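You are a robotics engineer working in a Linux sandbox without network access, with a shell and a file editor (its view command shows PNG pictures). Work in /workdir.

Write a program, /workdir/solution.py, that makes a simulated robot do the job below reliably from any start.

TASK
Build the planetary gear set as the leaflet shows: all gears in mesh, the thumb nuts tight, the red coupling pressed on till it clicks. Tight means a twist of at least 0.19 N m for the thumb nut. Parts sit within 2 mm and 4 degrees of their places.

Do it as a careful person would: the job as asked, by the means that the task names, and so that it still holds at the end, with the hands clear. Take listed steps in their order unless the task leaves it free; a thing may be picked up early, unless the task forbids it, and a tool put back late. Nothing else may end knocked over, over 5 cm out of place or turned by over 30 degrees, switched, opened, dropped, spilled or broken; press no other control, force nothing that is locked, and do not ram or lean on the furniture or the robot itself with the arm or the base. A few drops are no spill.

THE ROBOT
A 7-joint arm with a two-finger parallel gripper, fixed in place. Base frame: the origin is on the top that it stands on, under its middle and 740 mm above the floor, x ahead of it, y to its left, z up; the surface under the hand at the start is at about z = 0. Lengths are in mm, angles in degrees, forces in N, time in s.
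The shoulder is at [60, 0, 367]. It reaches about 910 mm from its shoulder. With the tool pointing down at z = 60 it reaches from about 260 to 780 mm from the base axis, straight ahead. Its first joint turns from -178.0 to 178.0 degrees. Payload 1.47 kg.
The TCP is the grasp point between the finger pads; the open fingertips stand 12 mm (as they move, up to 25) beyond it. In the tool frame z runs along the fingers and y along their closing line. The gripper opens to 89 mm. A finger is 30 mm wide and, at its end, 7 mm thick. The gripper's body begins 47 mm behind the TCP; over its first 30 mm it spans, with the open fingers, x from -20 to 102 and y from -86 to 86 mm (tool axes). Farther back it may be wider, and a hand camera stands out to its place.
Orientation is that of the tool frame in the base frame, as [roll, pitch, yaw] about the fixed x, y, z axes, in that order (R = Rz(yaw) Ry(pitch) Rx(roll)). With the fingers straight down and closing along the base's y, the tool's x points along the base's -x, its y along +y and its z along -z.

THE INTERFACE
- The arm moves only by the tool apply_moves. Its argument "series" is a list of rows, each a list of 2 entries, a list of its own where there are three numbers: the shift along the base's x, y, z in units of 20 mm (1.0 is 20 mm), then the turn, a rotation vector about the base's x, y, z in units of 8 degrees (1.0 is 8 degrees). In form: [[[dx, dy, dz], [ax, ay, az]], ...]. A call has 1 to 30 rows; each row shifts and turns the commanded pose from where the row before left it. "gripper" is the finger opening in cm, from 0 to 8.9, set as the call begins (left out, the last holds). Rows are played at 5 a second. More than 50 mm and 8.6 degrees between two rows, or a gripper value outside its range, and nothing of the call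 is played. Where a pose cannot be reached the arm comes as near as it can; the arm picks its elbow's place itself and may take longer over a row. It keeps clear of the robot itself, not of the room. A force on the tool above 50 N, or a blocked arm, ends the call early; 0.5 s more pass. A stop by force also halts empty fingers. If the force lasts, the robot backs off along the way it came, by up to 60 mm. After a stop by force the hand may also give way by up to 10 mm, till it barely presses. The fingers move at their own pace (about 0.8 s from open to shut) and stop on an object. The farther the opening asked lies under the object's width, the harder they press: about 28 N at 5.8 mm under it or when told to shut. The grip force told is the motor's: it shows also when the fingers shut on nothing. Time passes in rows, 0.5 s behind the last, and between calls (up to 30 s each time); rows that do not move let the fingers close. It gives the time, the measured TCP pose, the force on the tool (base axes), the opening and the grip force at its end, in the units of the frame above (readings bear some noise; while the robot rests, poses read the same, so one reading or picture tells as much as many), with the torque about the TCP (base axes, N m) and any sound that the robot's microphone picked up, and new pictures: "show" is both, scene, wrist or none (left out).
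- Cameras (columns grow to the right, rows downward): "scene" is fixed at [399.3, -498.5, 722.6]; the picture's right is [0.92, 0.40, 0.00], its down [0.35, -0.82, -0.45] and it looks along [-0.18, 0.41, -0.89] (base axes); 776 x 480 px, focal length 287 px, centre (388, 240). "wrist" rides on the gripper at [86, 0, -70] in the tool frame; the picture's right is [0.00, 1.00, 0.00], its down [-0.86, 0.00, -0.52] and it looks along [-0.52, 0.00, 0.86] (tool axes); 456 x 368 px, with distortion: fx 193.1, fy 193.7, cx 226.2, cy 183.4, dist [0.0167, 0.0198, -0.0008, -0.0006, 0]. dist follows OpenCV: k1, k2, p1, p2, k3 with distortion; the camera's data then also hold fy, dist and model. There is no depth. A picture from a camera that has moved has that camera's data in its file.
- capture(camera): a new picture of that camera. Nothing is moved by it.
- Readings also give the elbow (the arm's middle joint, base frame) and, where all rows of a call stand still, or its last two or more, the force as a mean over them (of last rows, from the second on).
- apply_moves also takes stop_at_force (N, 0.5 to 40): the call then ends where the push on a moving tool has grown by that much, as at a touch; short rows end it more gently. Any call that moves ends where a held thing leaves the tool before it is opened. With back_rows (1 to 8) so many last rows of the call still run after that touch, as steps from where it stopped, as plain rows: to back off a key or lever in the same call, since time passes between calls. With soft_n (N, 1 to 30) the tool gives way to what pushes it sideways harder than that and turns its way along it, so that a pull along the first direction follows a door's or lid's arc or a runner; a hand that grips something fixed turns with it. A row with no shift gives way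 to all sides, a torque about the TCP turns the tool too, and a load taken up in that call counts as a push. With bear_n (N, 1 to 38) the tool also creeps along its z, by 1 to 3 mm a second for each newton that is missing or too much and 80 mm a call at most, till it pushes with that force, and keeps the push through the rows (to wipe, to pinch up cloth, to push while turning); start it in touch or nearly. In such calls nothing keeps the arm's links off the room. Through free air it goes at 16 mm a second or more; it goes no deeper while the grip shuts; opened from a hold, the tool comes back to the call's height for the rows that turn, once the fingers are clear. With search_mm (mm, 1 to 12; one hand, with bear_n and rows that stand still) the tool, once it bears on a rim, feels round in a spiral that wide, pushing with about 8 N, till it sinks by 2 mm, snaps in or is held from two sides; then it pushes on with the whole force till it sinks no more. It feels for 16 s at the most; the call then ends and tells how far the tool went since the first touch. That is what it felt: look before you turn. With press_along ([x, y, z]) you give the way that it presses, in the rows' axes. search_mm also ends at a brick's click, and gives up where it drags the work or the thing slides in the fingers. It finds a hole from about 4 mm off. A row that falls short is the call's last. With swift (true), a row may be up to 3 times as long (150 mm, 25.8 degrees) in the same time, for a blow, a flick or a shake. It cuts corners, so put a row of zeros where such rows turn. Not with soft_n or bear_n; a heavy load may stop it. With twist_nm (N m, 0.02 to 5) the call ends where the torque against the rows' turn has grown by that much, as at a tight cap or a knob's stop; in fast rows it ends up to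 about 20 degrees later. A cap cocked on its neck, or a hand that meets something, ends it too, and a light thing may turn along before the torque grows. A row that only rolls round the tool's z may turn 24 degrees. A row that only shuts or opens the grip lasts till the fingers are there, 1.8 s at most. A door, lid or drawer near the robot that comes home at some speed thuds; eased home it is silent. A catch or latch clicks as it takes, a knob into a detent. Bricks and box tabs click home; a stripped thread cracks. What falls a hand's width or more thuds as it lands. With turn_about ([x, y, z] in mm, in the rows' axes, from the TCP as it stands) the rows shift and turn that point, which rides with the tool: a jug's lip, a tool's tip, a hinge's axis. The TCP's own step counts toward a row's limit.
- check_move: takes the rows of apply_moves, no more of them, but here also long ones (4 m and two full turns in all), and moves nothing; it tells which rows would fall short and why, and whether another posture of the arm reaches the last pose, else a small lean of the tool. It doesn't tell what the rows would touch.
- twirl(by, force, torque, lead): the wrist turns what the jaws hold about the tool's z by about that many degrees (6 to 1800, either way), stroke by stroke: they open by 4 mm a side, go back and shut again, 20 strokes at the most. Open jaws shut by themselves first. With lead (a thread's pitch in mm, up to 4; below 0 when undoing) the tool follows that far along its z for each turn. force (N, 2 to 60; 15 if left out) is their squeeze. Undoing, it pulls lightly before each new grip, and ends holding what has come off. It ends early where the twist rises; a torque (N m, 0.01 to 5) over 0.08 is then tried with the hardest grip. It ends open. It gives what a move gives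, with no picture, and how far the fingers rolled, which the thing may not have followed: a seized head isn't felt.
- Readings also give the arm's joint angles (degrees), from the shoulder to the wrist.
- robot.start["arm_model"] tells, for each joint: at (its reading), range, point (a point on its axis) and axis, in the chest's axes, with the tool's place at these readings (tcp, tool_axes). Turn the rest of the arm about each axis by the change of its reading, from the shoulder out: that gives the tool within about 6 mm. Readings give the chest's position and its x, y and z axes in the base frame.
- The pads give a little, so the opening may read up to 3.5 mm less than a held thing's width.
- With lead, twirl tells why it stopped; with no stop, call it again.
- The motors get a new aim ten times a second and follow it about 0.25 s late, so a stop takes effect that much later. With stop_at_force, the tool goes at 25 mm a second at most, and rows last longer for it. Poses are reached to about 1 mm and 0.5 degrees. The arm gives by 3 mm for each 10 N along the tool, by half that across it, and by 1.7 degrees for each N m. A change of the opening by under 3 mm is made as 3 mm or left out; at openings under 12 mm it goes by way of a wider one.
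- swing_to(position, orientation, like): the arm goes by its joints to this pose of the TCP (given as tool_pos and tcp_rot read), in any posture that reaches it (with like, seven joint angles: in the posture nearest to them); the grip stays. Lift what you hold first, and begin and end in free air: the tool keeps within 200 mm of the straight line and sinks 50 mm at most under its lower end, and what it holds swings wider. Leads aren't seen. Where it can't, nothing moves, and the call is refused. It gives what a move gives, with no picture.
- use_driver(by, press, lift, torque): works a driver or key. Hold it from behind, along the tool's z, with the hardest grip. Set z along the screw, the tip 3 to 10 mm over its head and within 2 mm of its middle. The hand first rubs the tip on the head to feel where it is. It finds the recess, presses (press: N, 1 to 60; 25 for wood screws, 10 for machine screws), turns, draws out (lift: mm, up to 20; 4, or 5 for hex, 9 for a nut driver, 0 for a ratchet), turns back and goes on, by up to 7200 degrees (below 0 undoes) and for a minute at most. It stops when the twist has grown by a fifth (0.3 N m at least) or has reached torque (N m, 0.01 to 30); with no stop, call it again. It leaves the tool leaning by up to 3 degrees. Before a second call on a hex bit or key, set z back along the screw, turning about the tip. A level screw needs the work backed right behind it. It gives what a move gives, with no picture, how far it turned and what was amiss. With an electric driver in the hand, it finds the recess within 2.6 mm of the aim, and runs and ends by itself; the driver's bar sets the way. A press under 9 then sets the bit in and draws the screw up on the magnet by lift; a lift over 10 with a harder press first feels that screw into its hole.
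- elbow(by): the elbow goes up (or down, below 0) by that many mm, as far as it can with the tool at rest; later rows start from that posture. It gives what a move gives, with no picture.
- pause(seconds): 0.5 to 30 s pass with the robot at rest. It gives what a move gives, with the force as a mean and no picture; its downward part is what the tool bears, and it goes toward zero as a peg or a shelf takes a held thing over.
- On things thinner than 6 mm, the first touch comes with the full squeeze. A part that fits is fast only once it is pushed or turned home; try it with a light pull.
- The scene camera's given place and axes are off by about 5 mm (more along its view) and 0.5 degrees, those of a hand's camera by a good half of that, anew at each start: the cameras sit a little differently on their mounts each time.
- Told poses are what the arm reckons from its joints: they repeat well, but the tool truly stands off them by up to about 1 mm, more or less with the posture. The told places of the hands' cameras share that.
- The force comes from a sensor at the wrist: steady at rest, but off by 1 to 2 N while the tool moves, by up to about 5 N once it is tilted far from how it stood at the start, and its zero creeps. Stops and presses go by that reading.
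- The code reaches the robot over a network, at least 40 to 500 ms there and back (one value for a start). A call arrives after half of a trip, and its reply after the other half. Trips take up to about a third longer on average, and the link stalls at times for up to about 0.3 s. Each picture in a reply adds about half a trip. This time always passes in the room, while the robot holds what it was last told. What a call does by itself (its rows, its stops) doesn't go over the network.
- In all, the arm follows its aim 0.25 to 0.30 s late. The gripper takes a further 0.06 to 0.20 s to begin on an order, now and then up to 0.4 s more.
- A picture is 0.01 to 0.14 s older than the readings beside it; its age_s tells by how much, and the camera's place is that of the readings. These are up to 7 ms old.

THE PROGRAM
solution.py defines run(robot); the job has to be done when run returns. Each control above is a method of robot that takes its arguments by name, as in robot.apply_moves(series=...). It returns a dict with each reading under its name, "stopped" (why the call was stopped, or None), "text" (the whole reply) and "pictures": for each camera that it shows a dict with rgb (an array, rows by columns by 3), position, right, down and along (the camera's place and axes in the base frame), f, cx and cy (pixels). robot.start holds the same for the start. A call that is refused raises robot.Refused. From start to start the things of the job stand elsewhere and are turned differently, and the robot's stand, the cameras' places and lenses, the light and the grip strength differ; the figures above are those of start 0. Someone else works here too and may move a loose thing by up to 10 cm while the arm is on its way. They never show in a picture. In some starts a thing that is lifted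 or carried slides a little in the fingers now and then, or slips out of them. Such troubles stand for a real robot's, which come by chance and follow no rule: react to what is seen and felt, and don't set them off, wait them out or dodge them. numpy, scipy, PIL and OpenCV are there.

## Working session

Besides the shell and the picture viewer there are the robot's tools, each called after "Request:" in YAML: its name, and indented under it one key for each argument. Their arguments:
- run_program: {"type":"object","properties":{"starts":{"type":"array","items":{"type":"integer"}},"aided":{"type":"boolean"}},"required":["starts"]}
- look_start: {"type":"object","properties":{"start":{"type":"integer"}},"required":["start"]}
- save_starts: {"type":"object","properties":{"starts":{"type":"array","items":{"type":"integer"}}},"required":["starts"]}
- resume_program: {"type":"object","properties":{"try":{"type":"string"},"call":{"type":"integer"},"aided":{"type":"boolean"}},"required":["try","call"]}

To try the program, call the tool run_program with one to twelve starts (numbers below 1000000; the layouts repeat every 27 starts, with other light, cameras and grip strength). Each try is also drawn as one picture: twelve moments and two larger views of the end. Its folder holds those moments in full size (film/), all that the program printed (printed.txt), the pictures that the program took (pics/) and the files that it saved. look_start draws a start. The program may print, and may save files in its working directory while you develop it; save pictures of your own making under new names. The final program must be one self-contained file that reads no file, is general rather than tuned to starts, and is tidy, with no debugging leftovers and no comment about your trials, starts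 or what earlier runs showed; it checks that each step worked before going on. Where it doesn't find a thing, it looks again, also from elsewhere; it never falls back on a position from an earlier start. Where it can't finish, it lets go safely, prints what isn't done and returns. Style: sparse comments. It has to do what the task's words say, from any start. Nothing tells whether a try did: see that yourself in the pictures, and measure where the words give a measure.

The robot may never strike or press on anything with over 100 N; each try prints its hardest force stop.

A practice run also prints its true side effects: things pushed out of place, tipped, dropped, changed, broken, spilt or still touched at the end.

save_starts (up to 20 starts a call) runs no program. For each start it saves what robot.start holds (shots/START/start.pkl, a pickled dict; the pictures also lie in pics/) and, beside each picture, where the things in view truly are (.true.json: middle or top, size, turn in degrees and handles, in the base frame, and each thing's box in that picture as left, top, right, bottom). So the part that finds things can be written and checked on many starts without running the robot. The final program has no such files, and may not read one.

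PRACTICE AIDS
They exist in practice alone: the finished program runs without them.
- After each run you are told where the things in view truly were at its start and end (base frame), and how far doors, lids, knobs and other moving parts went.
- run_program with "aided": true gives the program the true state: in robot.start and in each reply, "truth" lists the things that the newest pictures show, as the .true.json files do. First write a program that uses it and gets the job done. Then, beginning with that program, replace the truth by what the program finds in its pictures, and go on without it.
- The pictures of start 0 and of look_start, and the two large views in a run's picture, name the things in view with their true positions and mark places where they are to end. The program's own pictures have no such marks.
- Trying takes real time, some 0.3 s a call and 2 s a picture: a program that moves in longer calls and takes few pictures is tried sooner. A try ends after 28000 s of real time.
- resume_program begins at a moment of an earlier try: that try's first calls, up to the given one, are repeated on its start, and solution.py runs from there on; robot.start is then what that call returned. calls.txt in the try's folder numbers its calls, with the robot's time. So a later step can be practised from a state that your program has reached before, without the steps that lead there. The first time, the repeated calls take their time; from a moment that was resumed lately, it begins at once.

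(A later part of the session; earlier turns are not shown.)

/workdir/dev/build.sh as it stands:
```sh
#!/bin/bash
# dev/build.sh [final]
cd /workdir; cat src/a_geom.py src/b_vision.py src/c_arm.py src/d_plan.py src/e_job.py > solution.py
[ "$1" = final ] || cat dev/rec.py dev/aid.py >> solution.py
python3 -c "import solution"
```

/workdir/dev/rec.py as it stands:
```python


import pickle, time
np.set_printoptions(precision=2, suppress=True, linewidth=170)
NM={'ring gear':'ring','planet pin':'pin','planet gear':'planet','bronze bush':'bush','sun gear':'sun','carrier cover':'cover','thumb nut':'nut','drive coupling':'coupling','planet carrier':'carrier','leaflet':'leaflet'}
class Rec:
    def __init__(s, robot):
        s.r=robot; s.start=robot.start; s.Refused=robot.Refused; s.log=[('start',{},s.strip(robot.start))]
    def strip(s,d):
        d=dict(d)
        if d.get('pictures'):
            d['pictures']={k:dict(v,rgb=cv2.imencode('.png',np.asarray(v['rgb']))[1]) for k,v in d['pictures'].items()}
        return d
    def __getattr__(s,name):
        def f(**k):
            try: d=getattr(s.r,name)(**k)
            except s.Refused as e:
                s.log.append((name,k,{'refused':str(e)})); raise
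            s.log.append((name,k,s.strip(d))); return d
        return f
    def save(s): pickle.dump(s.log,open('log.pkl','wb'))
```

```bash
cd /workdir; sed -n 1,340p src/e_job.py
```

```text
# ---------------------------------------------------------------- the job

# Views of the bench: the hand's distance from the base, its offset to the side, its height and its tilt.
SURVEY = [(200, 0, 150, -22), (290, 70, 190, 5), (290, -70, 190, 5), (440, -80, 190, 22), (440, 80, 190, 22),
          (630, 70, 190, 30), (630, -70, 190, 30), (430, 0, 300, 20)]
TWISTS = {"planet": (6, -6, 12, 3, -3), "sun": (6, -6, 12, -12, 3), "cover": (1.5, -1.5, 3, -3)}
TIGHT, TIGHTEN = 0.22, 0.27
STROKE = 100.0
# What hangs from the hand travels above the tallest loose part.
LEVEL = 72
PATIENCE = 6000


class Job:
    def __init__(self, robot):
        self.start, self.arm = robot.start, Arm(robot)
        self.site = Site(Pose(np.array([2000.0, 0, 0])))
        self.planner = Planner(self.arm, self.site)
        self.held, self.width = None, 0.0
        self.surveyed, self.lost = False, []

    # -------- moving

    def raised(self, tool, level):
        """The pose, lifted till the hand and what it holds are above a level."""
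        points = corners(hand_boxes(self.arm.opening))
        points = points if self.held is None else np.vstack([points, self.held.skin[::5]])
        return tool.moved(UP * max(level - tool(points)[:, 2].min(), 0))

    def gap(self, tool, obstacles, opening=None):
        gap = box_gap(tool, hand_boxes(opening or self.arm.opening), obstacles)
        if self.held is not None:
            gap = min(gap, Thing(self.held.kind, tool @ self.held.pose).gaps(obstacles).min())
        return gap

    def route(self, goal, opening=None, step=42.0):
        """Up, round at a height that clears all that is known, and down again."""
        arm, obstacles, best = self.arm, self.site.obstacles(), (-1, None)
        # The way round the leaflet leads over the middle of the bench.
        middle = self.over_bench((arm.radius(arm.pose.p) + arm.radius(goal.p)) / 2, 0, 0, 0)
        for via, level in product(([], [middle]), range(LEVEL, 200, 12)):
            stops = [self.raised(tool, level) for tool in [arm.pose, *via, goal]]
            across = [self.raised(tool, level) for a, b in zip(stops, stops[1:]) for tool in arm.arc(a, b, step)]
            gap = min(self.gap(tool, obstacles, opening) for tool in stops[:1] + across)
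            if gap > best[0]:
                best = (gap, line(arm.pose, stops[0], step) + across + line(across[-1], goal, step))
            if gap > 9:
                break
        return best[1]

    def check_motion(self):
        if self.held is not None and self.arm.opening < self.width - 4.5:
            self.lost.append(Thing(self.held.kind, self.arm.pose @ self.held.pose))
            self.held = None
            raise Slip(f"the {self.lost[-1].kind} slipped out of the fingers")

    def travel(self, goal, opening=None):
        arm = self.arm
        options = {} if opening is None else {"gripper": min(opening / 10, 8.9)}
        heavy = self.held is not None and self.held.kind == "ring"
        arrived = arm.follow(self.route(self.raised(goal, LEVEL - 4), opening, 20 if heavy else 42), **options)
        self.check_motion()
        if arrived and np.linalg.norm(goal.p - arm.pose.p) > 3:
            self.feel(goal, 8)
        if not arrived or np.linalg.norm(goal.p - arm.pose.p) > 6:
            raise Trouble(f"the arm did not get through: {arm.stopped or 'out of reach'}")

    def feel(self, goal, force=5.0, step=5.0):
        """Moves until something is touched; tells how much of the way was left."""
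        way = unit(goal.p - self.arm.pose.p)
        self.arm.move(goal, step, stop_at_force=force)
        self.check_motion()
        return float((goal.p - self.arm.pose.p) @ way)

    def withdraw(self, height):
        """Rises straight up, or first comes out from under the robot's own plate."""
        start, obstacles = self.arm.pose, self.site.obstacles(near=self.arm.pose.p)

        def way(shift):
            out = start.moved(shift)
            return (line(start, start.moved(UP * 3)) + line(start.moved(UP * 3), out, 12)
                    + line(out, out.moved(UP * (110 - shift[2])), 20))

        if min(self.gap(start.moved(UP * z), self.site.stand) for z in range(0, 110, 10)) < 5:
            headings = self.arm.azimuth(start.p) + np.arange(-90, 91, 30)
            shifts = [polar(*option) for option in product((20, 40, 65), headings, (4, 15, 30, 45))]
            shifts += [UP * 3 - 55 * start.axis]
            path = way(max(shifts, key=lambda shift: -0.02 * np.linalg.norm(shift) + sum(
                min(self.gap(tool, obstacles), 7) - 7 for tool in way(shift))))
            self.arm.follow(path[:-1], stop_at_force=12)
        else:
            top = start.moved(UP * height)
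            if not self.arm.follow(line(start, start.moved(UP * 12), 6) + [top]) and self.held is None:
                self.arm.move(top, stop_at_force=12)
        self.check_motion()

    def over_bench(self, radius, side, z, tilt):
        ahead = self.arm.azimuth(self.site.carrier.p)
        return hand_pose(self.arm.shoulder * (1, 1, 0) + polar(radius, ahead, z) + polar(side, ahead + 90), ahead, tilt)

    def straighten(self):
        """Brings the elbow and the wrist back to their plain posture once they have wandered off."""
        arm, home = self.arm, self.over_bench(420, 0, 330, 0)
        if abs(arm.joints[2]) > 40 or abs(arm.joints[4]) > 65:
            arm.follow(self.route(home))
            for _ in range(2):
                try:
                    arm.swing(home)
                    break
                except Trouble:
                    arm.call("elbow", by=150)
            self.check_motion()

    # -------- looking

    def find_carrier(self):
        arm, pictures = self.arm, self.start["pictures"]
        views = [View(pictures["scene"]), View(pictures["wrist"], None, arm.pose, arm.opening)]
        arm.move(arm.pose.moved(UP * max(380 - arm.pose.p[2], 0)), gripper=8.9)
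        for roll in (None, -90, 0, 90, 0):
            if roll is not None:
                azimuth = arm.azimuth(arm.pose.p)
                arm.swing(hand_pose(polar(330, azimuth, 400) + arm.shoulder * (1, 1, 0), azimuth + roll))
                arm.wait(show="both")
                views = [View(arm.reply["pictures"]["scene"]), arm.look()]
            score, spot = max((carrier_spot(view) for view in views), key=lambda found: found[0])
            if score > (0.65 if roll is None else 0.5):
                self.site.carrier = Pose(spot)
                arm.swing(self.over_bench(arm.radius(spot) - 30, 0, 330, 0))
                if self.place_carrier(range(0, 360, 3)):
                    return
        raise Trouble("the carrier was not found")

    def place_carrier(self, turns):
        """Finds the carrier anew from above its last place."""
        arm, site = self.arm, self.site
        for roll in (0, 50):
            heading = arm.azimuth(site.carrier.p) + roll
            self.travel(hand_pose(site.carrier.p + UP * 215 - polar(45, heading), heading))
            view, shape = arm.look(), site.assembly()
            score, spot = carrier_spot(view)
            for centre in (spot, site.carrier.p):
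                pose = edge_search([view], shape, spun(Pose(centre, site.carrier.R), turns), disc(16, 2))
                pose = edge_fit([view], shape, pose, freedom(3, 3, 3, yaw=3))
                if edge_scores([view], shape, pose)[0] > 0.45:
                    site.carrier = Pose(pose.p * (1, 1, 0), pose.R)
                    return True
        return False

    def calibrate(self):
        arm, site, views = self.arm, self.site, []
        for roll in (100, 0, -100):
            heading = arm.azimuth(site.carrier.p) + roll
            self.travel(hand_pose(site.carrier.p + UP * 100 - polar(15, heading), heading))
            views.append(arm.look())
        # Only the square outline tells the carrier's three thirds apart.
        score, mount, pose = max((fit_mount(views, pose) for pose in spun(site.carrier, (0, 120, 240))),
                                 key=lambda fit: fit[0])
        if score < 0.42:
            raise Trouble("the pictures of the carrier do not agree")
        arm.mount, site.carrier = mount, pose

    def survey(self, shift=0):
        arm, site, views = self.arm, self.site, []
        self.straighten()
        stops = [(radius + shift, side, z, tilt) for radius, side, z, tilt in SURVEY]
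        if self.lost:
            along, side, _ = spin(-arm.azimuth(site.carrier.p)) @ (self.lost[-1].middle - arm.shoulder)
            radius, tilt = np.clip(along - 70, 270, 700), np.interp(along, (300, 500, 800), (0, 15, 30))
            stops += [(radius, np.clip(side, -40, 40) + aside, 135, tilt) for aside in (-50, 50)]
        for stop in stops:
            self.travel(self.over_bench(*stop), 89)
            views.append(arm.look())
        before = self.lost[::-1] + [thing for thing in site.loose if thing.score > SURE and thing not in self.lost]
        site.survey(views)
        self.surveyed, self.lost = True, []
        for old in before:
            expected = min(sum(thing.kind == old.kind for thing in before), site.wanted(old.kind))
            there = any(thing.score > SURE and level_gap(thing.middle, old.middle) < 10 for thing in site.loose)
            if site.count(old.kind, SURE) < expected and not there:
                spots = [old.middle] + [site.carrier.p] * int(40 < level_gap(old.middle, site.carrier.p) < 170)
                if not any(self.hunt(old, spot) for spot in spots):
                    self.lost.append(old)

    def hunt(self, thing, spot):
        """Looks from all round for a part that may lie on or against other things; tells whether it was found."""
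        arm, site, views = self.arm, self.site, []
        distance = level_gap(spot, site.carrier.p)
        spot = spot * (1, 1, 0) + UP * (15 + 0.4 * site.assembly().height * (distance < 60))
        for tool in self.planner.lookouts(spot):
            if arm.can_follow(self.route(tool, 89)):
                self.travel(tool, 89)
                views.append(arm.look())
        if len(views) < 2:
            return False
        if distance < 130 and not self.track(views) and self.place_carrier(range(-45, 46, 3)):
            self.track(views)
        known = [other for other in site.things() if other not in site.loose or other.score > SURE]
        stray = Hunt(views, thing.kind, spot, known).best()
        # Bare steel on its side shows faint edges; it counts where it was expected.
        expected = (thing.lying and np.linalg.norm(stray.middle - thing.middle) < 10
                    and stray.pose.axis @ thing.pose.axis > 0.94)
        if stray.score + 0.08 * (expected - site.doubts(stray)) < STRAY:
            return False
        thing.pose, thing.score, thing.stray = stray.pose, stray.score + SURE, True
        others = [other for other in site.loose if other.score > SURE or level_gap(thing.skin, other.middle).min() > 10]
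        rivals = [other for other in others if other.kind == thing.kind]
        if rivals and len(rivals) >= site.wanted(thing.kind):
            others.remove(min(rivals, key=lambda other: other.score))
        site.loose = [thing] + others
        return True

    def track(self, views):
        """Follows the carrier and the turn of the ring."""
        site, shape = self.site, self.site.assembly()
        if self.held is not None:
            shape = shape.behind(self.held.shape, site.carrier.inverse() @ views[0].tool @ self.held.pose)
        pose = edge_search(views, shape, [site.carrier], disc(4, 1))
        pose = edge_fit(views, shape, pose, freedom(2, 2, 1, yaw=2))
        if edge_scores(views, shape, pose)[0] < 0.3:
            return False
        site.carrier = pose
        if 0 < len(site.built) < 9:
            site.built[0].pose = self.match(views[0], site.built[0]).pose
        return True

    def match(self, view, part):
        """Draws a part of the assembly onto its edges."""
        site, period = self.site, PERIODS.get(part.kind)
        shape = part.shape.behind(site.assembly(part), part.pose.inverse())
        turns = np.arange(-period / 2, period / 2, period / 12) if part.kind in TEETH else [0]
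        pose = edge_search([view], shape, spun(site.carrier @ part.pose, turns), disc(1, 0.5))
        pose = edge_fit([view], shape, pose, freedom(0.4, 0.4, yaw=bool(period)), (1.5, 1.5))
        score = float(edge_scores([view], shape, pose)[0])
        return Thing(part.kind, Pose(part.pose.p, site.carrier.R.T @ pose.R), score)

    def inspect(self, seat):
        """Looks at a place on the carrier from up to three sides; yields the views."""
        arm, site = self.arm, self.site
        for roll in (0, -80, 80):
            spot = site.carrier(seat.p * (0.5, 0.5, 0))
            heading = arm.azimuth(spot) + roll
            tool = hand_pose(spot + UP * max(site.assembly().height + 45, seat.p[2] + 80) - polar(10, heading), heading, 5)
            self.travel(tool, 70)
            view = arm.look()
            if self.track([view]):
                yield view
            elif not self.place_carrier(range(-45, 46, 3)):
                raise Trouble("the carrier is not in its place")

    def seated(self, kind, seat):
        """The part as it is seen on its seat, if it is there."""
        for view in self.inspect(seat):
            part = self.match(view, Thing(kind, seat))
            if part.score > 0.42:
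                return part
        site, part = self.site, Thing(kind, self.site.carrier @ seat)
        self.lost = [thing for thing in self.lost if thing.kind != kind]
        if not self.hunt(part, part.pose.p):
            self.lost.append(part)
        elif np.linalg.norm(part.pose.p - site.carrier(seat.p)) < 1.5 and part.pose.lean < 4:
            site.loose.remove(part)
            return Thing(kind, Pose(seat.p, spin(part.pose.yaw - site.carrier.yaw)))
        return None

    def watch_hold(self, view):
        """Follows the held part, which may slide or swivel between the pads."""
        arm, held, tool, fits = self.arm, self.held, view.tool, hold_fits(view, self.held)
        rate = lambda seen: np.array([edge_scores([seen], held.shape, seen.tool @ fit)[0] for fit in fits])
        scores = rate(view)
        if scores[1] > scores[0] + 0.05:
            # Another background tells a true change from a chance likeness.
            arm.move(tool.moved(UP * 35))
            self.check_motion()
            scores = (scores + 2 * rate(arm.look())) / 3
            self.feel(tool, 8)
        best = int(scores[1] > scores[0] + 0.04)
        self.held = Thing(held.kind, fits[best], float(scores[best]))

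    # -------- handling

    def plan(self, thing, dragging=False):
        for grasp in self.planner.grasps(thing, bound=SLIDING * (0.5 + dragging)):
            if self.arm.can_follow(self.route(grasp.hover, grasp.opening) + [grasp.tool]):
                return grasp
        return None

    def dismiss(self, thing, why):
        self.site.dismissed.append(Thing(thing.kind, thing.pose))
        self.site.bumps = []
        self.lost.append(thing)
        raise Trouble(f"the {thing.kind} {why}")

    def sight(self, thing):
        """Places a loose part and its neighbours exactly from close by."""
        views, site = [self.arm.look()], self.site
        for other in site.loose:
            if other is not thing and not other.stray and level_gap(other.middle, thing.middle) < 110:
                fit = appraise(views, other, 4)
                other.pose = fit.pose if fit.score > 1.05 else other.pose
        fit = appraise(views, thing, 6)
        for lean, foot in RESTS[thing.kind]:
            rival = appraise(views, best_fit(views, thing.kind, thing.middle, lean, foot), 3)
            if rival.score > fit.score + 0.1 and site.vacant(rival.middle, thing):
                fit = rival
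        edges = edge_scores(views, fit.shape, fit.pose)[0]
        rating = fit.score + 0.4 * (not views[0].looks_down_on(fit.pose([0, 0, fit.shape.height / 2])))
        if edges < CRISP.get(thing.kind, 0.5) or (edges < 0.45 and rating < 0.68):
            site.loose.remove(thing)
            if rating > 0.45 and self.hunt(thing, fit.middle):
                return
            if rating < SURE:
                self.dismiss(thing, "is not where it was seen")
            site.loose.append(thing)
        thing.pose = fit.pose

    def approach(self, thing, dragging=False):
        """Brings the open hand over a part; gives the grasp, if a closer look still leaves room for one."""
        arm = self.arm
        for looks in range(4):
            grasp = self.plan(thing, dragging)
            if grasp is None or (looks and np.linalg.norm(turn_between(arm.pose.R, grasp.tool.R)) < 15
                                 and np.linalg.norm(arm.pose.p - grasp.hover.p) < 20):
                break
            self.travel(grasp.hover, grasp.opening)
            if thing.stray or looks == 3:
                break
            self.sight(thing)
        return grasp

    def fumbled(self, thing, grasp, why):
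        """Keeps the next grasp away from where the fingertips have been."""
        tips = grid([-8, 8], np.array([-1, 1]) * (grasp.opening / 2 + 4), [tip_reach(grasp.opening)])
        self.site.bumps.append(self.arm.pose(tips))
        self.lost.append(thing)
        raise Trouble(f"the fingers {why} the {thing.kind}")

    def grasp(self, thing, grasp):
```

```bash
cd /workdir; sed -n 340,680p src/e_job.py
```

```text
    def grasp(self, thing, grasp):
        arm = self.arm
        arm.move(grasp.hover, gripper=min(grasp.opening / 10, 8.9))
        # The ring needs all the depth that the bench allows.
        deeper = 3.0 * (thing.kind == "ring")
        left = self.feel(grasp.tool.moved(deeper * grasp.tool.axis), 4) - deeper
        if left > 3:
            self.fumbled(thing, grasp, "met something on their way to")
        if arm.stopped:
            arm.move(arm.pose.moved(UP * 0.6))
        arm.grip(0)
        if abs(arm.opening + 0.5 - grasp.width) > 3.5:
            self.site.dismissed.append(Thing(thing.kind, thing.pose))
            self.fumbled(thing, grasp, "missed")
        # The pads have squared and centred the part.
        pose, planned = arm.pose.inverse() @ thing.pose, grasp.held
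        if abs(pose.axis[1]) < 0.7:
            pose = pose.moved(0, np.degrees(np.cross(pose.axis, unit(pose.axis * (1, 0, 1)))))
        if thing.kind != "ring":
            pose.p[1] = planned.p[1]
        self.site.loose.remove(thing)
        self.held, self.width, self.site.bumps = Thing(thing.kind, pose), arm.opening, []

    def release(self, extra):
        self.held = None
        self.arm.grip(self.arm.opening + extra)
        self.withdraw(40)

    def set_down(self, shunned=None):
        """Puts the held part on the bench, as near to upright as its hold allows."""
        arm, planner = self.arm, self.planner
        self.straighten()
        self.watch_hold(arm.look())
        place = planner.resting_place(self.held, self.width, shunned, lambda tool: arm.can_follow(self.route(tool)))
        self.travel(planner.rest_pose(self.held, self.width, *place).moved(UP * 20))
        self.watch_hold(arm.look())
        tool = planner.rest_pose(self.held, self.width, *place)
        arm.settle(tool.moved(UP * 15), 0.8)
        if self.feel(tool.moved(-UP * 8), 6 if self.held.kind == "ring" else 3, 2.5) > 15:
            self.site.bumps.append((arm.pose @ self.held.pose)(self.held.shape.skin[::20]) * (1, 1, 0))
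            raise Trouble(f"the spot for the {self.held.kind} is not bare")
        thing = Thing(self.held.kind, arm.pose @ self.held.pose).settled()
        self.release(12)
        self.site.loose.append(thing)

    def pull_in(self, ring):
        """Slides the ring, which is too heavy for a tilted hand, into easy reach."""
        shift = self.planner.drag(ring)
        grasp = None if shift is None else self.approach(ring, True)
        if grasp is None:
            return False
        self.grasp(ring, grasp)
        self.arm.move(self.arm.pose.moved(shift + UP * 0.5), 5, stop_at_force=15)
        ring = Thing("ring", self.arm.pose @ self.held.pose).settled()
        self.release(12)
        self.site.loose.append(ring)
        return True

    def lift(self, thing):
        """Picks a part up if there is room for that."""
        grasp = self.approach(thing)
        if grasp is not None:
            self.grasp(thing, grasp)
            if thing.stray and self.feel(self.arm.pose.moved(UP * 20), 14) > 3:
                self.release(6)
                self.dismiss(thing, "is stuck")
            self.withdraw(45)
        return grasp is not None

    def clear_away(self, others, thing):
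        """Moves one of the parts that are in a thing's way."""
        for other in others:
            if self.lift(other):
                self.set_down(thing.middle)
                return True
        return False

    def nudge(self, thing):
        """Shifts a part that the fingers cannot get around by drawing a fingertip over it."""
        arm, plan = self.arm, self.planner.nudge(thing)
        if plan is None or not arm.can_follow(self.route(plan[0])):
            return False
        tool, shift = plan
        self.travel(tool.moved(UP * 20), 5)
        self.feel(tool.moved(-UP * 4), 3, 2.5)
        arm.move(arm.pose.moved(-UP * 1.2))
        arm.move(arm.pose.moved(shift - UP * 0.5), 3, stop_at_force=8)
        self.withdraw(45)
        return True

    def take_off(self, stray):
        """Takes the latest part that carries no other off again, to get at what has fallen among them."""
        site, built = self.site, self.site.built
        if level_gap(stray.middle, site.carrier.p) > 55 or not site.wanted("cover"):
            return False
        for k in range(len(built) - 1, 0, -1):
            if all(level_gap(later.pose.p, built[k].pose.p) > 1 for later in built[k + 1:]):
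                part = Thing(built[k].kind, site.carrier @ built[k].pose, 2 * SURE, stray=True)
                site.built, site.loose = built[:k] + built[k + 1:], site.loose + [part]
                if self.clear_away([part], stray):
                    return True
                site.built, site.loose = built, site.loose[:-1]
        return False

    def make_way(self, thing):
        ring, grasps = thing.kind == "ring", self.planner.grasps
        others = sorted((other for other in self.site.loose
                         if other is not thing and level_gap(other.skin, thing.middle).min() < 170),
                        key=lambda other: level_gap(other.middle, thing.middle))
        if (self.clear_away((other for other in others[:4] if grasps(thing, [other], 1)), thing)
                or (ring and self.pull_in(thing))
                or (grasps(thing, others, 1, SLIDING * (0.5 + ring)) and self.clear_away(others, thing))):
            return
        if not (self.take_off(thing) or self.nudge(thing)):
            self.dismiss(thing, "cannot be reached")
        self.lost.append(thing)
        self.surveyed, self.site.bumps = False, []

    def choose(self, kind):
        """What has fallen onto the carrier, else the easiest part of a kind: it may be in the way of the others."""
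        site = self.site
        for shift in (0, 35):
            if not self.surveyed:
                self.survey(shift)
                spots = [hint.middle for hint in site.hints if hint.kind == kind][:1 + bool(shift)] + [site.carrier.p]
                for spot in spots:
                    if not site.count(kind):
                        self.hunt(Thing(kind, site.carrier), spot)
            things = [thing for thing in site.loose if thing.stray and level_gap(thing.middle, site.carrier.p) < 80]
            things = things or [thing for thing in site.loose if thing.kind == kind]
            if things:
                return min(things, key=lambda thing: abs(self.arm.radius(thing.middle) - 450) - 1000 * thing.stray
                           + 300 * (not thing.upright) + 600 * max(1.1 - thing.score, 0))
            self.surveyed = False
        raise Trouble(f"no {kind} was found")

    # -------- fitting

    def letting_go(self, kind, index):
        seat = self.site.seat(kind, index)
        return self.site.carrier @ seat.moved(UP * (HEIGHTS[kind][1] - seat.p[2]))

    def insert(self, kind, index, angle):
        """Brings the held part onto its seat; tells whether it went far enough to be let go."""
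        arm, (_, goal, caught, clear) = self.arm, HEIGHTS[kind]
        period = PERIODS[kind] if kind in TWISTS else 360

        def tool(height, twist=0.0):
            seat = self.letting_go(kind, index)
            near = (arm.pose @ self.held.pose).yaw if twist is not None else seat.yaw + angle
            turned = near - seat.yaw - (wrap(near - seat.yaw, period) if kind in TWISTS else 0) + (twist or 0)
            return spun(seat, [turned])[0].moved(UP * height) @ self.held.pose.inverse()

        self.travel(tool(max(clear, 74) - goal, None))
        for height in sorted({max(clear, 74) - goal, clear - goal}, reverse=True):
            if arm.pose.p[2] - tool(height).p[2] > 3:
                arm.move(tool(arm.pose.p[2] - tool(0).p[2]))
                if self.feel(tool(height)) > 2.5:
                    return False
            view = arm.look()
            self.check_motion()
            self.watch_hold(view)
            if not self.track([view]):
                if not self.place_carrier(range(-45, 46, 3)):
                    raise Trouble("the carrier is not in its place")
                return False
        home = tool(0)
        arm.settle(home.moved(UP * (clear - goal)))
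        twists, searches = list(TWISTS.get(kind, ())), 0 if kind == "ring" else 2
        pivot = Pose(self.letting_go(kind, index).p)
        high = self.feel(home.moved(-UP * 6), 5, 2.5) - 6
        while high > 1.5:
            if twists and high < 20:
                twisted = pivot @ Pose(np.zeros(3), spin(twists.pop(0))) @ pivot.inverse() @ home
                arm.follow([arm.pose.moved(UP * 2), twisted.moved(UP * (high + 2))])
                left = self.feel(twisted.moved(-UP * 6), 5, 2.5) - 6
            elif searches:
                searches -= 1
                arm.wait(3, bear_n=8, search_mm=4, press_along=[0, 0, -1])
                self.check_motion()
                arm.move(arm.pose.moved(UP * 0.3 * max(arm.force[2] - 1, 0)))
                left = arm.pose.p[2] - home.p[2]
                home = Pose(np.array([*arm.pose.p[:2], home.p[2]]), home.R)
            else:
                break
            high = left
        return -3.5 < high < caught - goal

    def wring(self, rest, last_heading):
        """Turns the gripped nut in small steps till it is tight or the stroke ends; tells the twist that it held."""
        arm, twists, held = self.arm, [self.arm.moment[2] - rest], 0.0
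        while held < TIGHTEN and wrap(heading_of(arm.pose) - last_heading) > -6 and len(twists) < 40:
            arm.roll(-2)
            twists.append(arm.moment[2] - rest)
            held = max(held, np.mean(twists[-2:]))
        return held

    def tighten(self, seat):
        """Runs a nut down in strokes that keep the fingers off the sun's shaft; tells whether it is there."""
        arm, site = self.arm, self.site
        next(self.inspect(seat), None)
        centre = site.carrier(seat.p * (1, 1, 0) + UP * (70 + 25))
        outward = bearing(centre - site.carrier.p)
        heading = min((outward, outward + 180), key=lambda h: abs(wrap(h - arm.azimuth(centre))))
        tool = hand_pose(centre, heading)
        self.travel(tool.moved(UP * 22), 36)
        arm.settle(tool.moved(UP * 22))
        if self.feel(tool) > 2:
            raise Trouble("the fingers do not get around the nut")
        arm.settle(tool)
        twist = 0.0
        for stroke in range(34):
            rest = arm.moment[2]
            arm.grip(0)
            if abs(arm.opening - 24) > 3:
                self.release(10)
                return False
            pace = 4.5 if twist > 0.08 else 9 if stroke > 18 else 22
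            arm.roll(wrap(heading - STROKE / 2 - heading_of(arm.pose) + 90) - 90, pace, twist_nm=0.1)
            if arm.stopped:
                twist = max(twist, self.wring(rest, heading - STROKE / 2))
            if twist > TIGHTEN:
                break
            arm.roll(wrap(heading + STROKE / 2 - heading_of(arm.pose) - 90) + 90, after=3, gripper=3.0)
        self.release(7)
        if twist < TIGHT:
            raise Trouble(f"the nut holds only {twist:.2f} N m")
        return True

    def press_coupling(self, seat):
        """Presses on the lugs with the fingertips, giving way sideways; tells whether the coupling went home."""
        next(self.inspect(seat), None)
        arm, carrier = self.arm, self.site.carrier
        home = hand_pose(carrier(seat.p + UP * (26 + tip_reach(4.5))), arm.azimuth(carrier.p))
        self.travel(home.moved(UP * 20), 4.5)
        arm.settle(home.moved(UP * 20))
        arm.wait(3)
        rest, arm.heard = arm.force, ""
        self.feel(home.moved(-UP * 5), 4, 2.5)
        for _ in range(30):
            push, off = arm.force - rest, arm.pose.p - home.p
            if "snap" in arm.heard or "click" in arm.heard or push[2] > 30 or level_gap(off, 0) > 5 or off[2] < -3:
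                break
            arm.move(arm.pose.moved(push * (0.1, 0.1, 0) - UP * 1.2))
        high = arm.pose.p[2] - home.p[2]
        self.withdraw(40)
        return abs(high) < 2

    def recover(self):
        """Gets the hand empty and clear."""
        self.surveyed = False
        for _ in range(2):
            try:
                if self.held is not None:
                    self.withdraw(45)
                    return self.set_down()
            except Trouble as trouble:
                print(trouble)
        if self.held is not None:
            self.lost.append(Thing(self.held.kind, self.arm.pose @ self.held.pose))
            self.held = None
            self.feel(self.arm.pose.moved(-UP * 150))
        return self.release(6)

    def fit(self, kind, index):
        """One try at getting a part from the bench onto its seat; tells whether it was let go there."""
        thing = self.choose(kind)
        self.straighten()
        if not self.lift(thing):
            self.make_way(thing)
            return False
        for _ in range(3 * (thing.kind == kind)):
            angle = self.planner.fitting(self.held, self.width, self.letting_go(kind, index))
            if angle is None:
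                break
            if self.insert(kind, index, angle):
                self.release(6)
                return True
            self.withdraw(45)
        self.set_down()
        return False

    def secure(self, kind, seat):
        """Makes a placed part fast where it needs that; gives the part once it is seen on its seat."""
        if kind == "nut" and not self.tighten(seat):
            return None
        if kind == "coupling" and not any(self.press_coupling(seat) for _ in range(2)):
            return None
        return self.seated(kind, seat)

    def step(self, kind, index):
        """Works at a step till it is done or an earlier one is open again."""
        site, placed, troubles = self.site, False, 0
        while site.open_steps()[:1] == [(kind, index)]:
            if troubles == 12 or self.arm.reply["clock"] > PATIENCE:
                raise Trouble(f"the {kind} could not be fitted")
            try:
                placed = placed or self.fit(kind, index)
                part = self.secure(kind, site.seat(kind, index)) if placed else None
                if part is not None:
                    site.built.append(part)
                elif placed:
                    placed = False
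                    raise Trouble(f"the {kind} is not on its seat")
            except Trouble as trouble:
                print(f"{kind}: {trouble}")
                troubles += 1
                # What slips right over its seat may fall onto it.
                placed |= (isinstance(trouble, Slip) and self.lost[-1].kind == kind
                           and level_gap(self.lost[-1].middle, self.letting_go(kind, index).p) < 15)
                self.recover()

    def build(self):
        for attempt in range(3):
            try:
                if attempt == 0 or not self.place_carrier(range(0, 360, 3)):
                    self.find_carrier()
                self.calibrate()
                break
            except Trouble:
                if attempt == 2:
                    raise
        while self.site.open_steps():
            self.step(*self.site.open_steps()[0])


def run(robot):
    job = Job(robot)
    try:
        job.build()
        print("The gear set is built.")
    except Trouble as trouble:
        print(f"Stopped: {trouble}. Not done:", ", ".join(kind for kind, _ in job.site.open_steps()))
    job.arm.move(job.arm.pose.moved(UP * max(260 - job.arm.pose.p[2], 0)))
```

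```bash
cd /workdir; cat dev/t19.py; cat dev/mock.py; cat dev/ed.py; ls shots | wc -l; ls runs | tail -30
```

```text
import pickle,sys,glob,json,time
exec(open('solution.py').read().split('\nimport pickle, time')[0])
np.set_printoptions(precision=0,suppress=True,linewidth=150)
car={}
for n in sorted(int(p.split('/')[1]) for p in glob.glob('shots/*/start.pkl')):
    for f in glob.glob(f'shots/{n}/pics/*.true.json'):
        T=json.load(open(f)); T=T if isinstance(T,list) else T.get('things',T)
        for t in T:
            if t['name']=='planet carrier': car[n%27]=np.array(t['centre'])
S=[(n,pickle.load(open(f'shots/{n}/start.pkl','rb'))) for n in sorted(int(p.split('/')[1]) for p in glob.glob('shots/*/start.pkl'))]
for f in sorted(glob.glob('runs/0[12][890]_start*/log.pkl')):
    d=pickle.load(open(f,'rb'))[0][2]
    for p in d['pictures'].values(): p['rgb']=cv2.imdecode(p['rgb'],1)
    S.append((int(f.split('start')[1].split('/')[0]),d))
def ver(v,spot):
    shape=SHAPES['carrier']
    pose=edge_search([v],shape,spun(Pose(spot),range(0,360,10)),disc(24,4))
    pose=edge_fit([v],shape,pose,freedom(3,3,3,yaw=3))
    return edge_scores([v],shape,pose,least=300)[0]
R={}
for n,d in S:
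    c=car[n%27]
    pose=Pose(np.array(d['tool_pos']),Rotation.from_euler('xyz',d['tcp_rot'],degrees=True).as_matrix())
    for name,p in d['pictures'].items():
        v=View(p) if name=='scene' else View(p,None,pose,d['opening'])
        s,spot=carrier_spot(v); ok=level_gap(spot,c)<30
        R.setdefault((name,bool(ok)),[]).append((round(s,2),round(float(ver(v,spot)),2),n))
for k,v in R.items(): print(k,len(v),sorted(v)[:22] if k[1] else sorted(v), 'min edge',sorted(x[1] for x in v)[:8])
"""kinematic mock with truth instead of vision: finds runtime errors and planning failures"""
import sys,json,pickle,time,traceback
exec(''.join(open(f'src/{n}.py').read() for n in 'a_geom b_vision c_arm d_plan e_job'.split()))
exec(open('dev/rec.py').read())
def world(s):
    th=json.load(open(f'shots/{s}/pics/000_scene.true.json'))['things']
    import glob
    if not any(t['name']=='leaflet' for t in th):
        for f in glob.glob(f'runs/*_start{s}/log.pkl')[-1:]: th+=[t for m,k,d in pickle.load(open(f,'rb'))[:30] for t in d.get('truth') or [] if t['name']=='leaflet'][:1]
    out=[];leaf=None
    for t in th:
        k=NM.get(t['name']); c=np.array(t['centre'])
        if k=='leaflet': leaf=t
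        elif k=='carrier': car=Pose(c*(1,1,0),spin(t['yaw']))
        elif k:
            if t['tilt']>30:
                lean,foot=RESTS[k][-1]; p=Pose(UP*foot,spin(t['yaw']+(0))@turn([0,lean,0]))
                p=p.moved((c-p([0,0,SHAPES[k].height/2]))*(1,1,0))
            else: p=Pose(np.array([*c[:2],max(t['foot_top_z'][0],0)]),spin(t['yaw']))
            out.append(Thing(k,p,1.3))
    return car,out,leaf
class Mock:
    class Refused(Exception): pass
    def __init__(s,n):
        s.start=pickle.load(open(f'shots/{n}/start.pkl','rb')); s.car,s.things,s.leaf=world(n)
        s.kin=Arm(s); s.pose=s.kin.pose; s.op=88.8; s.held=None; s.clock=0; s.calls=0; s.pics=0; s.notes=[]; s.mom=0; s.snap=''
        s.leafpts=Pose(np.array(s.leaf['centre'])*(1,1,0),spin(s.leaf['yaw']))(leaflet_points()-(0,96.5,0)) if s.leaf else np.array([[9e3,0,0]])
        s.stand=stand_points(); s.q=s.kin.joints
    def reply(s,stopped=None):
        s.calls+=1; s.clock+=0.8
        return dict(clock=s.clock,tool_pos=s.pose.p.tolist(),tcp_rot=Rotation.from_matrix(s.pose.R).as_euler('xyz',degrees=True).tolist(),wrist_force=[0,0,0],moment=[0,0,s.mom],opening=s.op,stopped=stopped,text='',heard=s.snap,**{'joint angles':[0]*7},pictures=s.start['pictures'])
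    def support(s,t):
        loc=s.car.inverse()@t.pose
        if np.hypot(*loc.p[:2])<60: return t.pose.p[2]-HEIGHTS[t.kind][1]
        return t.skin[:,2].min()
    def apply_moves(s,series,gripper=None,stop_at_force=None,show=None,**k):
        assert 1<=len(series)<=30
        if show: s.pics+=1
        if gripper is not None:
            assert 0<=gripper<=8.9
            g=gripper*10
            if s.held and g>s.op+1:
                t=s.held[0]; s.held=None; loc=s.car.inverse()@t.pose
                if np.hypot(*loc.p[:2])<60: t.pose=t.pose.moved(UP*(HEIGHTS[t.kind][0]-t.pose.p[2]))
                else: t.pose=t.settled().pose
            if not s.held:
                if g<s.op:
                    for t in s.things:
                        l=s.pose.inverse()(t.skin); l=l[(abs(l[:,0])<15)&(abs(l[:,1])<s.op/2)&(l[:,2]<25)&(l[:,2]>-10)]
                        if len(l) and np.ptp(l[:,1])>g:
                            g=np.ptp(l[:,1])-0.5; s.held=(t,s.pose.inverse()@t.pose)
                            if t.kind=='ring': g=15.2
                s.op=g
            if not s.held: s.mom=0
        for sh,ro in series:
            sh,ro=np.array(sh)*20.,np.array(ro)*8.
            assert np.linalg.norm(sh)<=50 and np.linalg.norm(ro)<=(24 if not sh.any() and not ro[:2].any() else 8.6),(sh,ro)
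        for sh,ro in series:
            sh,ro=np.array(sh)*20.,np.array(ro)*8.
            n=int(np.linalg.norm(sh)/(0.5 if stop_at_force else 12))+1
            s.clock+=max(0.2,np.linalg.norm(sh)/25 if stop_at_force else 0)
            for i in range(n):
                new=s.pose.moved(sh/n,ro/n)
                sp=s.kin.spare_reach(new)
                if sp<0 or sp>508: s.notes.append(f'reach {new.p.round()} {sp:.0f}'); return s.reply('short')
                if s.held and s.held[0].kind=='nut' and s.car.inverse()(s.held[0].pose.p)[2]<54 and level_gap(s.held[0].pose.p,s.car.p)<60:
                    t=s.held[0]; t.turned=getattr(t,'turned',0)-ro[2]/n; s.pose=new
                    s.mom=float(np.clip((t.turned-2200)*0.004,0,0.4))
                    if s.mom>k.get('twist_nm',9): return s.reply('twist')
                    continue
                if s.held:
                    t=s.held[0]; old=t.pose; t.pose=new@s.held[1]
                    if s.support(t)<-0.3 and sh[2]<0:
                        t.pose=old
                        if not stop_at_force: s.notes.append(f'rammed {t.kind}')
                        return s.reply('force')
                if new(corners(hand_boxes(s.op)))[:,2].min()<-0.3:
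                    if not stop_at_force: s.notes.append('rammed bench')
                    return s.reply('force')
                if s.op<6 and level_gap(new.p,s.car.p)<5:
                    if new.p[2]<25+102 and stop_at_force: return s.reply('force')
                    if new.p[2]<25+96: s.snap='snap'
                s.pose=new
                if (not stop_at_force or i==n-1) and np.linalg.norm(sh)+np.linalg.norm(ro)>0:
                    B=hand_boxes(s.op)
                    for name,pts in [('stand',s.stand),('leaflet',s.leafpts),('carrier',s.car(SHAPES['carrier'].skin))]+[(t.kind,t.skin) for t in s.things if not(s.held and t is s.held[0]) and level_gap(t.middle,new.p)<260]:
                        if box_gap(new,B,pts)<=0: s.notes.append(f'hand hits {name} at {new.p.round()} tilt {180-new.lean:.0f} roll {wrap(heading_of(new)-s.kin.azimuth(new.p)):.0f} box {[k for k,b in enumerate(B) if box_gap(new,[b],pts)<=0]} held {s.held and s.held[0].kind} in {[f.name for f in traceback.extract_stack()[-8:-3]]}')
                        if s.held and level_gap(s.held[0].middle,s.car.p)>45 and s.held[0].kind!='ring':
                            sk=s.held[0].shape.skin
                            if box_gap(s.held[0].pose,[(sk.min(0)*.8,sk.max(0)*(.8,.8,1))],pts)<=0: s.notes.append(f'{s.held[0].kind} hits {name} at {new.p.round()} in {[f.name for f in traceback.extract_stack()[-8:-3]]}')
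        return s.reply()
    def check_move(s,series):
        assert len(series)<=30
        p=s.pose; ok=True
        for sh,ro in series:
            p=p.moved(np.array(sh)*20.,np.array(ro)*8.); ok&=0<s.kin.spare_reach(p)<508
        return dict(text='every row is in reach' if ok else 'no')
    def swing_to(s,position,orientation,like):
        s.pose=Pose(np.array(position),Rotation.from_euler('xyz',orientation,degrees=True).as_matrix()); s.clock+=3; return s.reply()
    def twirl(s,**k): s.clock+=180; s.op=33; return s.reply('torque')
def patch(m):
    g=globals()
    def fsurvey(site,views):
        pts=grid(MAP_TICKS,MAP_TICKS,[0]); mar=330-abs(np.cross(unit(m.car.p),pts)[:,2])
        if m.leaf:
            l=Pose(np.array(m.leaf['centre'])*(1,1,0),spin(m.leaf['yaw'])).inverse()(pts)
            mar=np.minimum(mar,np.hypot(np.maximum(abs(l[:,0])-210,0),np.maximum(abs(l[:,1])-96,0))-1)
            site.leaflet=m.leafpts
        site.margins=mar.reshape(site.margins.shape).astype(np.float32)
        site.loose=[Thing(t.kind,t.pose,1.3) for t in m.things if level_gap(t.middle,m.car.p)>60]
    Site.survey=fsurvey
    g['carrier_spot']=lambda v:(0.8,m.car.p.copy())
    def pc(job,turns): job.site.carrier=m.car; return True
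    Job.place_carrier=pc
    g['fit_mount']=lambda v,p:(1,np.zeros(6),m.car)
    g['edge_scores']=lambda *a:np.array([0.6])
    Job.track=lambda j,v:True; g['best_fit']=lambda v,k,s,l,f:Thing(k,Pose(s))
    def match(j,v,part):
        p=j.site.carrier(part.pose.p); return Thing(part.kind,part.pose,0.6*any(t.kind==part.kind and np.linalg.norm(t.pose.p-p)<2 for t in m.things))
    Job.match=match
    def wh(j,v): j.held=Thing(j.held.kind,m.held[1],0.6)
    Job.watch_hold=wh
    def ap(v,t,r):
        o=min((o for o in m.things if o.kind==t.kind),key=lambda o:level_gap(o.middle,t.middle)); return Thing(t.kind,o.pose,1.5)
    g['appraise']=ap
    if not hasattr(Job,'_grasp'):
        Job._grasp,Job._sd=Job.grasp,Job.set_down
    def gr(j,t,r):
        Job._grasp(j,t,r); tilt=180-r.tool.lean
        if r.cost>20 or tilt>1: m.notes.append(f'{t.kind} r{j.arm.radius(t.middle):.0f} cost {r.cost:.0f} tilt {tilt:.0f} lean {t.pose.lean:.0f}')
    Job.grasp=gr
    def sd(j,*a): k=j.held.kind; Job._sd(j,*a); m.notes.append(f'setdown {k} {j.site.loose[-1].pose.lean:.0f}')
    Job.set_down=sd
if __name__=='__main__':
  for n in map(int,sys.argv[1:]):
    t0=time.time(); m=Mock(n); patch(m)
    print('==',n,len(m.things)); run(m)
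    seen=[]; [seen.append(x) for x in m.notes if x.split(' at ')[0] not in [y.split(' at ')[0] for y in seen[-3:]]]
    print(f'   cpu {time.time()-t0:.0f} clock {m.clock:.0f} calls {m.calls} pics {m.pics}:','; '.join(seen)[:900],flush=True)
def sub(f,a,b):
    f={'G':'src/a_geom.py','V':'src/b_vision.py','C':'src/c_arm.py','D':'src/d_plan.py','J':'src/e_job.py'}.get(f,f)
    s=open(f).read(); assert s.count(a)==1,(f,a,s.count(a)); open(f,'w').write(s.replace(a,b))
def between(f,a,b,new):
    """replace from the start of a up to (not including) b"""
    f={'G':'src/a_geom.py','V':'src/b_vision.py','C':'src/c_arm.py','D':'src/d_plan.py','J':'src/e_job.py'}.get(f,f)
    s=open(f).read(); assert s.count(a)==1,(f,a,s.count(a)); i=s.index(a); j=s.index(b,i+1) if b else len(s); open(f,'w').write(s[:i]+new+s[j:])
49
018_start2
018_start20
018_start22
018_start23
018_start25
018_start7
019_start30
019_start33
019_start36
019_start38
019_start39
019_start40
019_start42
019_start44
019_start45
019_start46
019_start48
019_start53
020_start55
020_start56
020_start61
020_start63
020_start64
020_start67
020_start68
020_start70
020_start74
020_start76
020_start78
020_start79
```

```bash
cd /workdir; dev/build.sh; time python3 dev/t19.py | cut -c1-900
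```

```text
('scene', True) 67 [(0.57, 0.64, 78), (0.75, 0.62, 24), (0.78, 0.63, 12), (0.8, 0.49, 38), (0.83, 0.54, 17), (0.85, 0.62, 36), (0.86, 0.69, 63), (0.87, 0.56, 55), (0.87, 0.57, 9), (0.87, 0.59, 97), (0.89, 0.62, 68), (0.9, 0.55, 30), (0.9, 0.58, 84), (0.9, 0.6, 23), (0.9, 0.6, 23), (0.9, 0.61, 16), (0.9, 0.61, 16), (0.9, 0.63, 85), (0.91, 0.53, 40), (0.91, 0.57, 21), (0.91, 0.58, 98), (0.91, 0.65, 3)] min edge [0.46, 0.49, 0.49, 0.52, 0.52, 0.53, 0.53, 0.53]
('wrist', True) 82 [(0.22, 0.7, 92), (0.25, 0.72, 0), (0.25, 0.72, 0), (0.3, 0.63, 39), (0.33, 0.48, 30), (0.35, 0.65, 78), (0.35, 0.72, 88), (0.38, 0.69, 76), (0.4, 0.64, 70), (0.42, 0.7, 11), (0.43, 0.7, 9), (0.44, 0.63, 21), (0.5, 0.63, 24), (0.53, 0.58, 53), (0.56, 0.19, 63), (0.56, 0.67, 48), (0.56, 0.67, 95), (0.58, 0.66, 90), (0.59, 0.64, 64), (0.59, 0.65, 36), (0.63, 0.68, 4), (0.66, 0.63, 19)] min edge [0.19, 0.32, 0.42, 0.45, 0.46, 0.48, 0.5, 0.53]
('scene', False) 19 [(0.34, 0.23, 79), (0.39, 0.21, 6), (0.39, 0.3, 91), (0.43, 0.29, 74), (0.44, 0.19, 1), (0.44, 0.19, 1), (0.44, 0.27, 96), (0.46, 0.23, 22), (0.46, 0.23, 22), (0.47, 0.22, 42), (0.51, 0.16, 5), (0.53, 0.26, 10), (0.53, 0.26, 10), (0.54, 0.12, 44), (0.61, 0.13, 95), (0.62, 0.11, 15), (0.63, 0.13, 56), (0.63, 0.14, 70), (0.67, 0.19, 67)] min edge [0.11, 0.12, 0.13, 0.13, 0.14, 0.16, 0.19, 0.19]
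('wrist', False) 4 [(0.29, 0.26, 83), (0.34, 0.16, 82), (0.36, 0.29, 46), (0.48, 0.2, 17)] min edge [0.16, 0.2, 0.26, 0.29]
real	0m42.894s
user	0m41.631s
sys	0m1.161s
```

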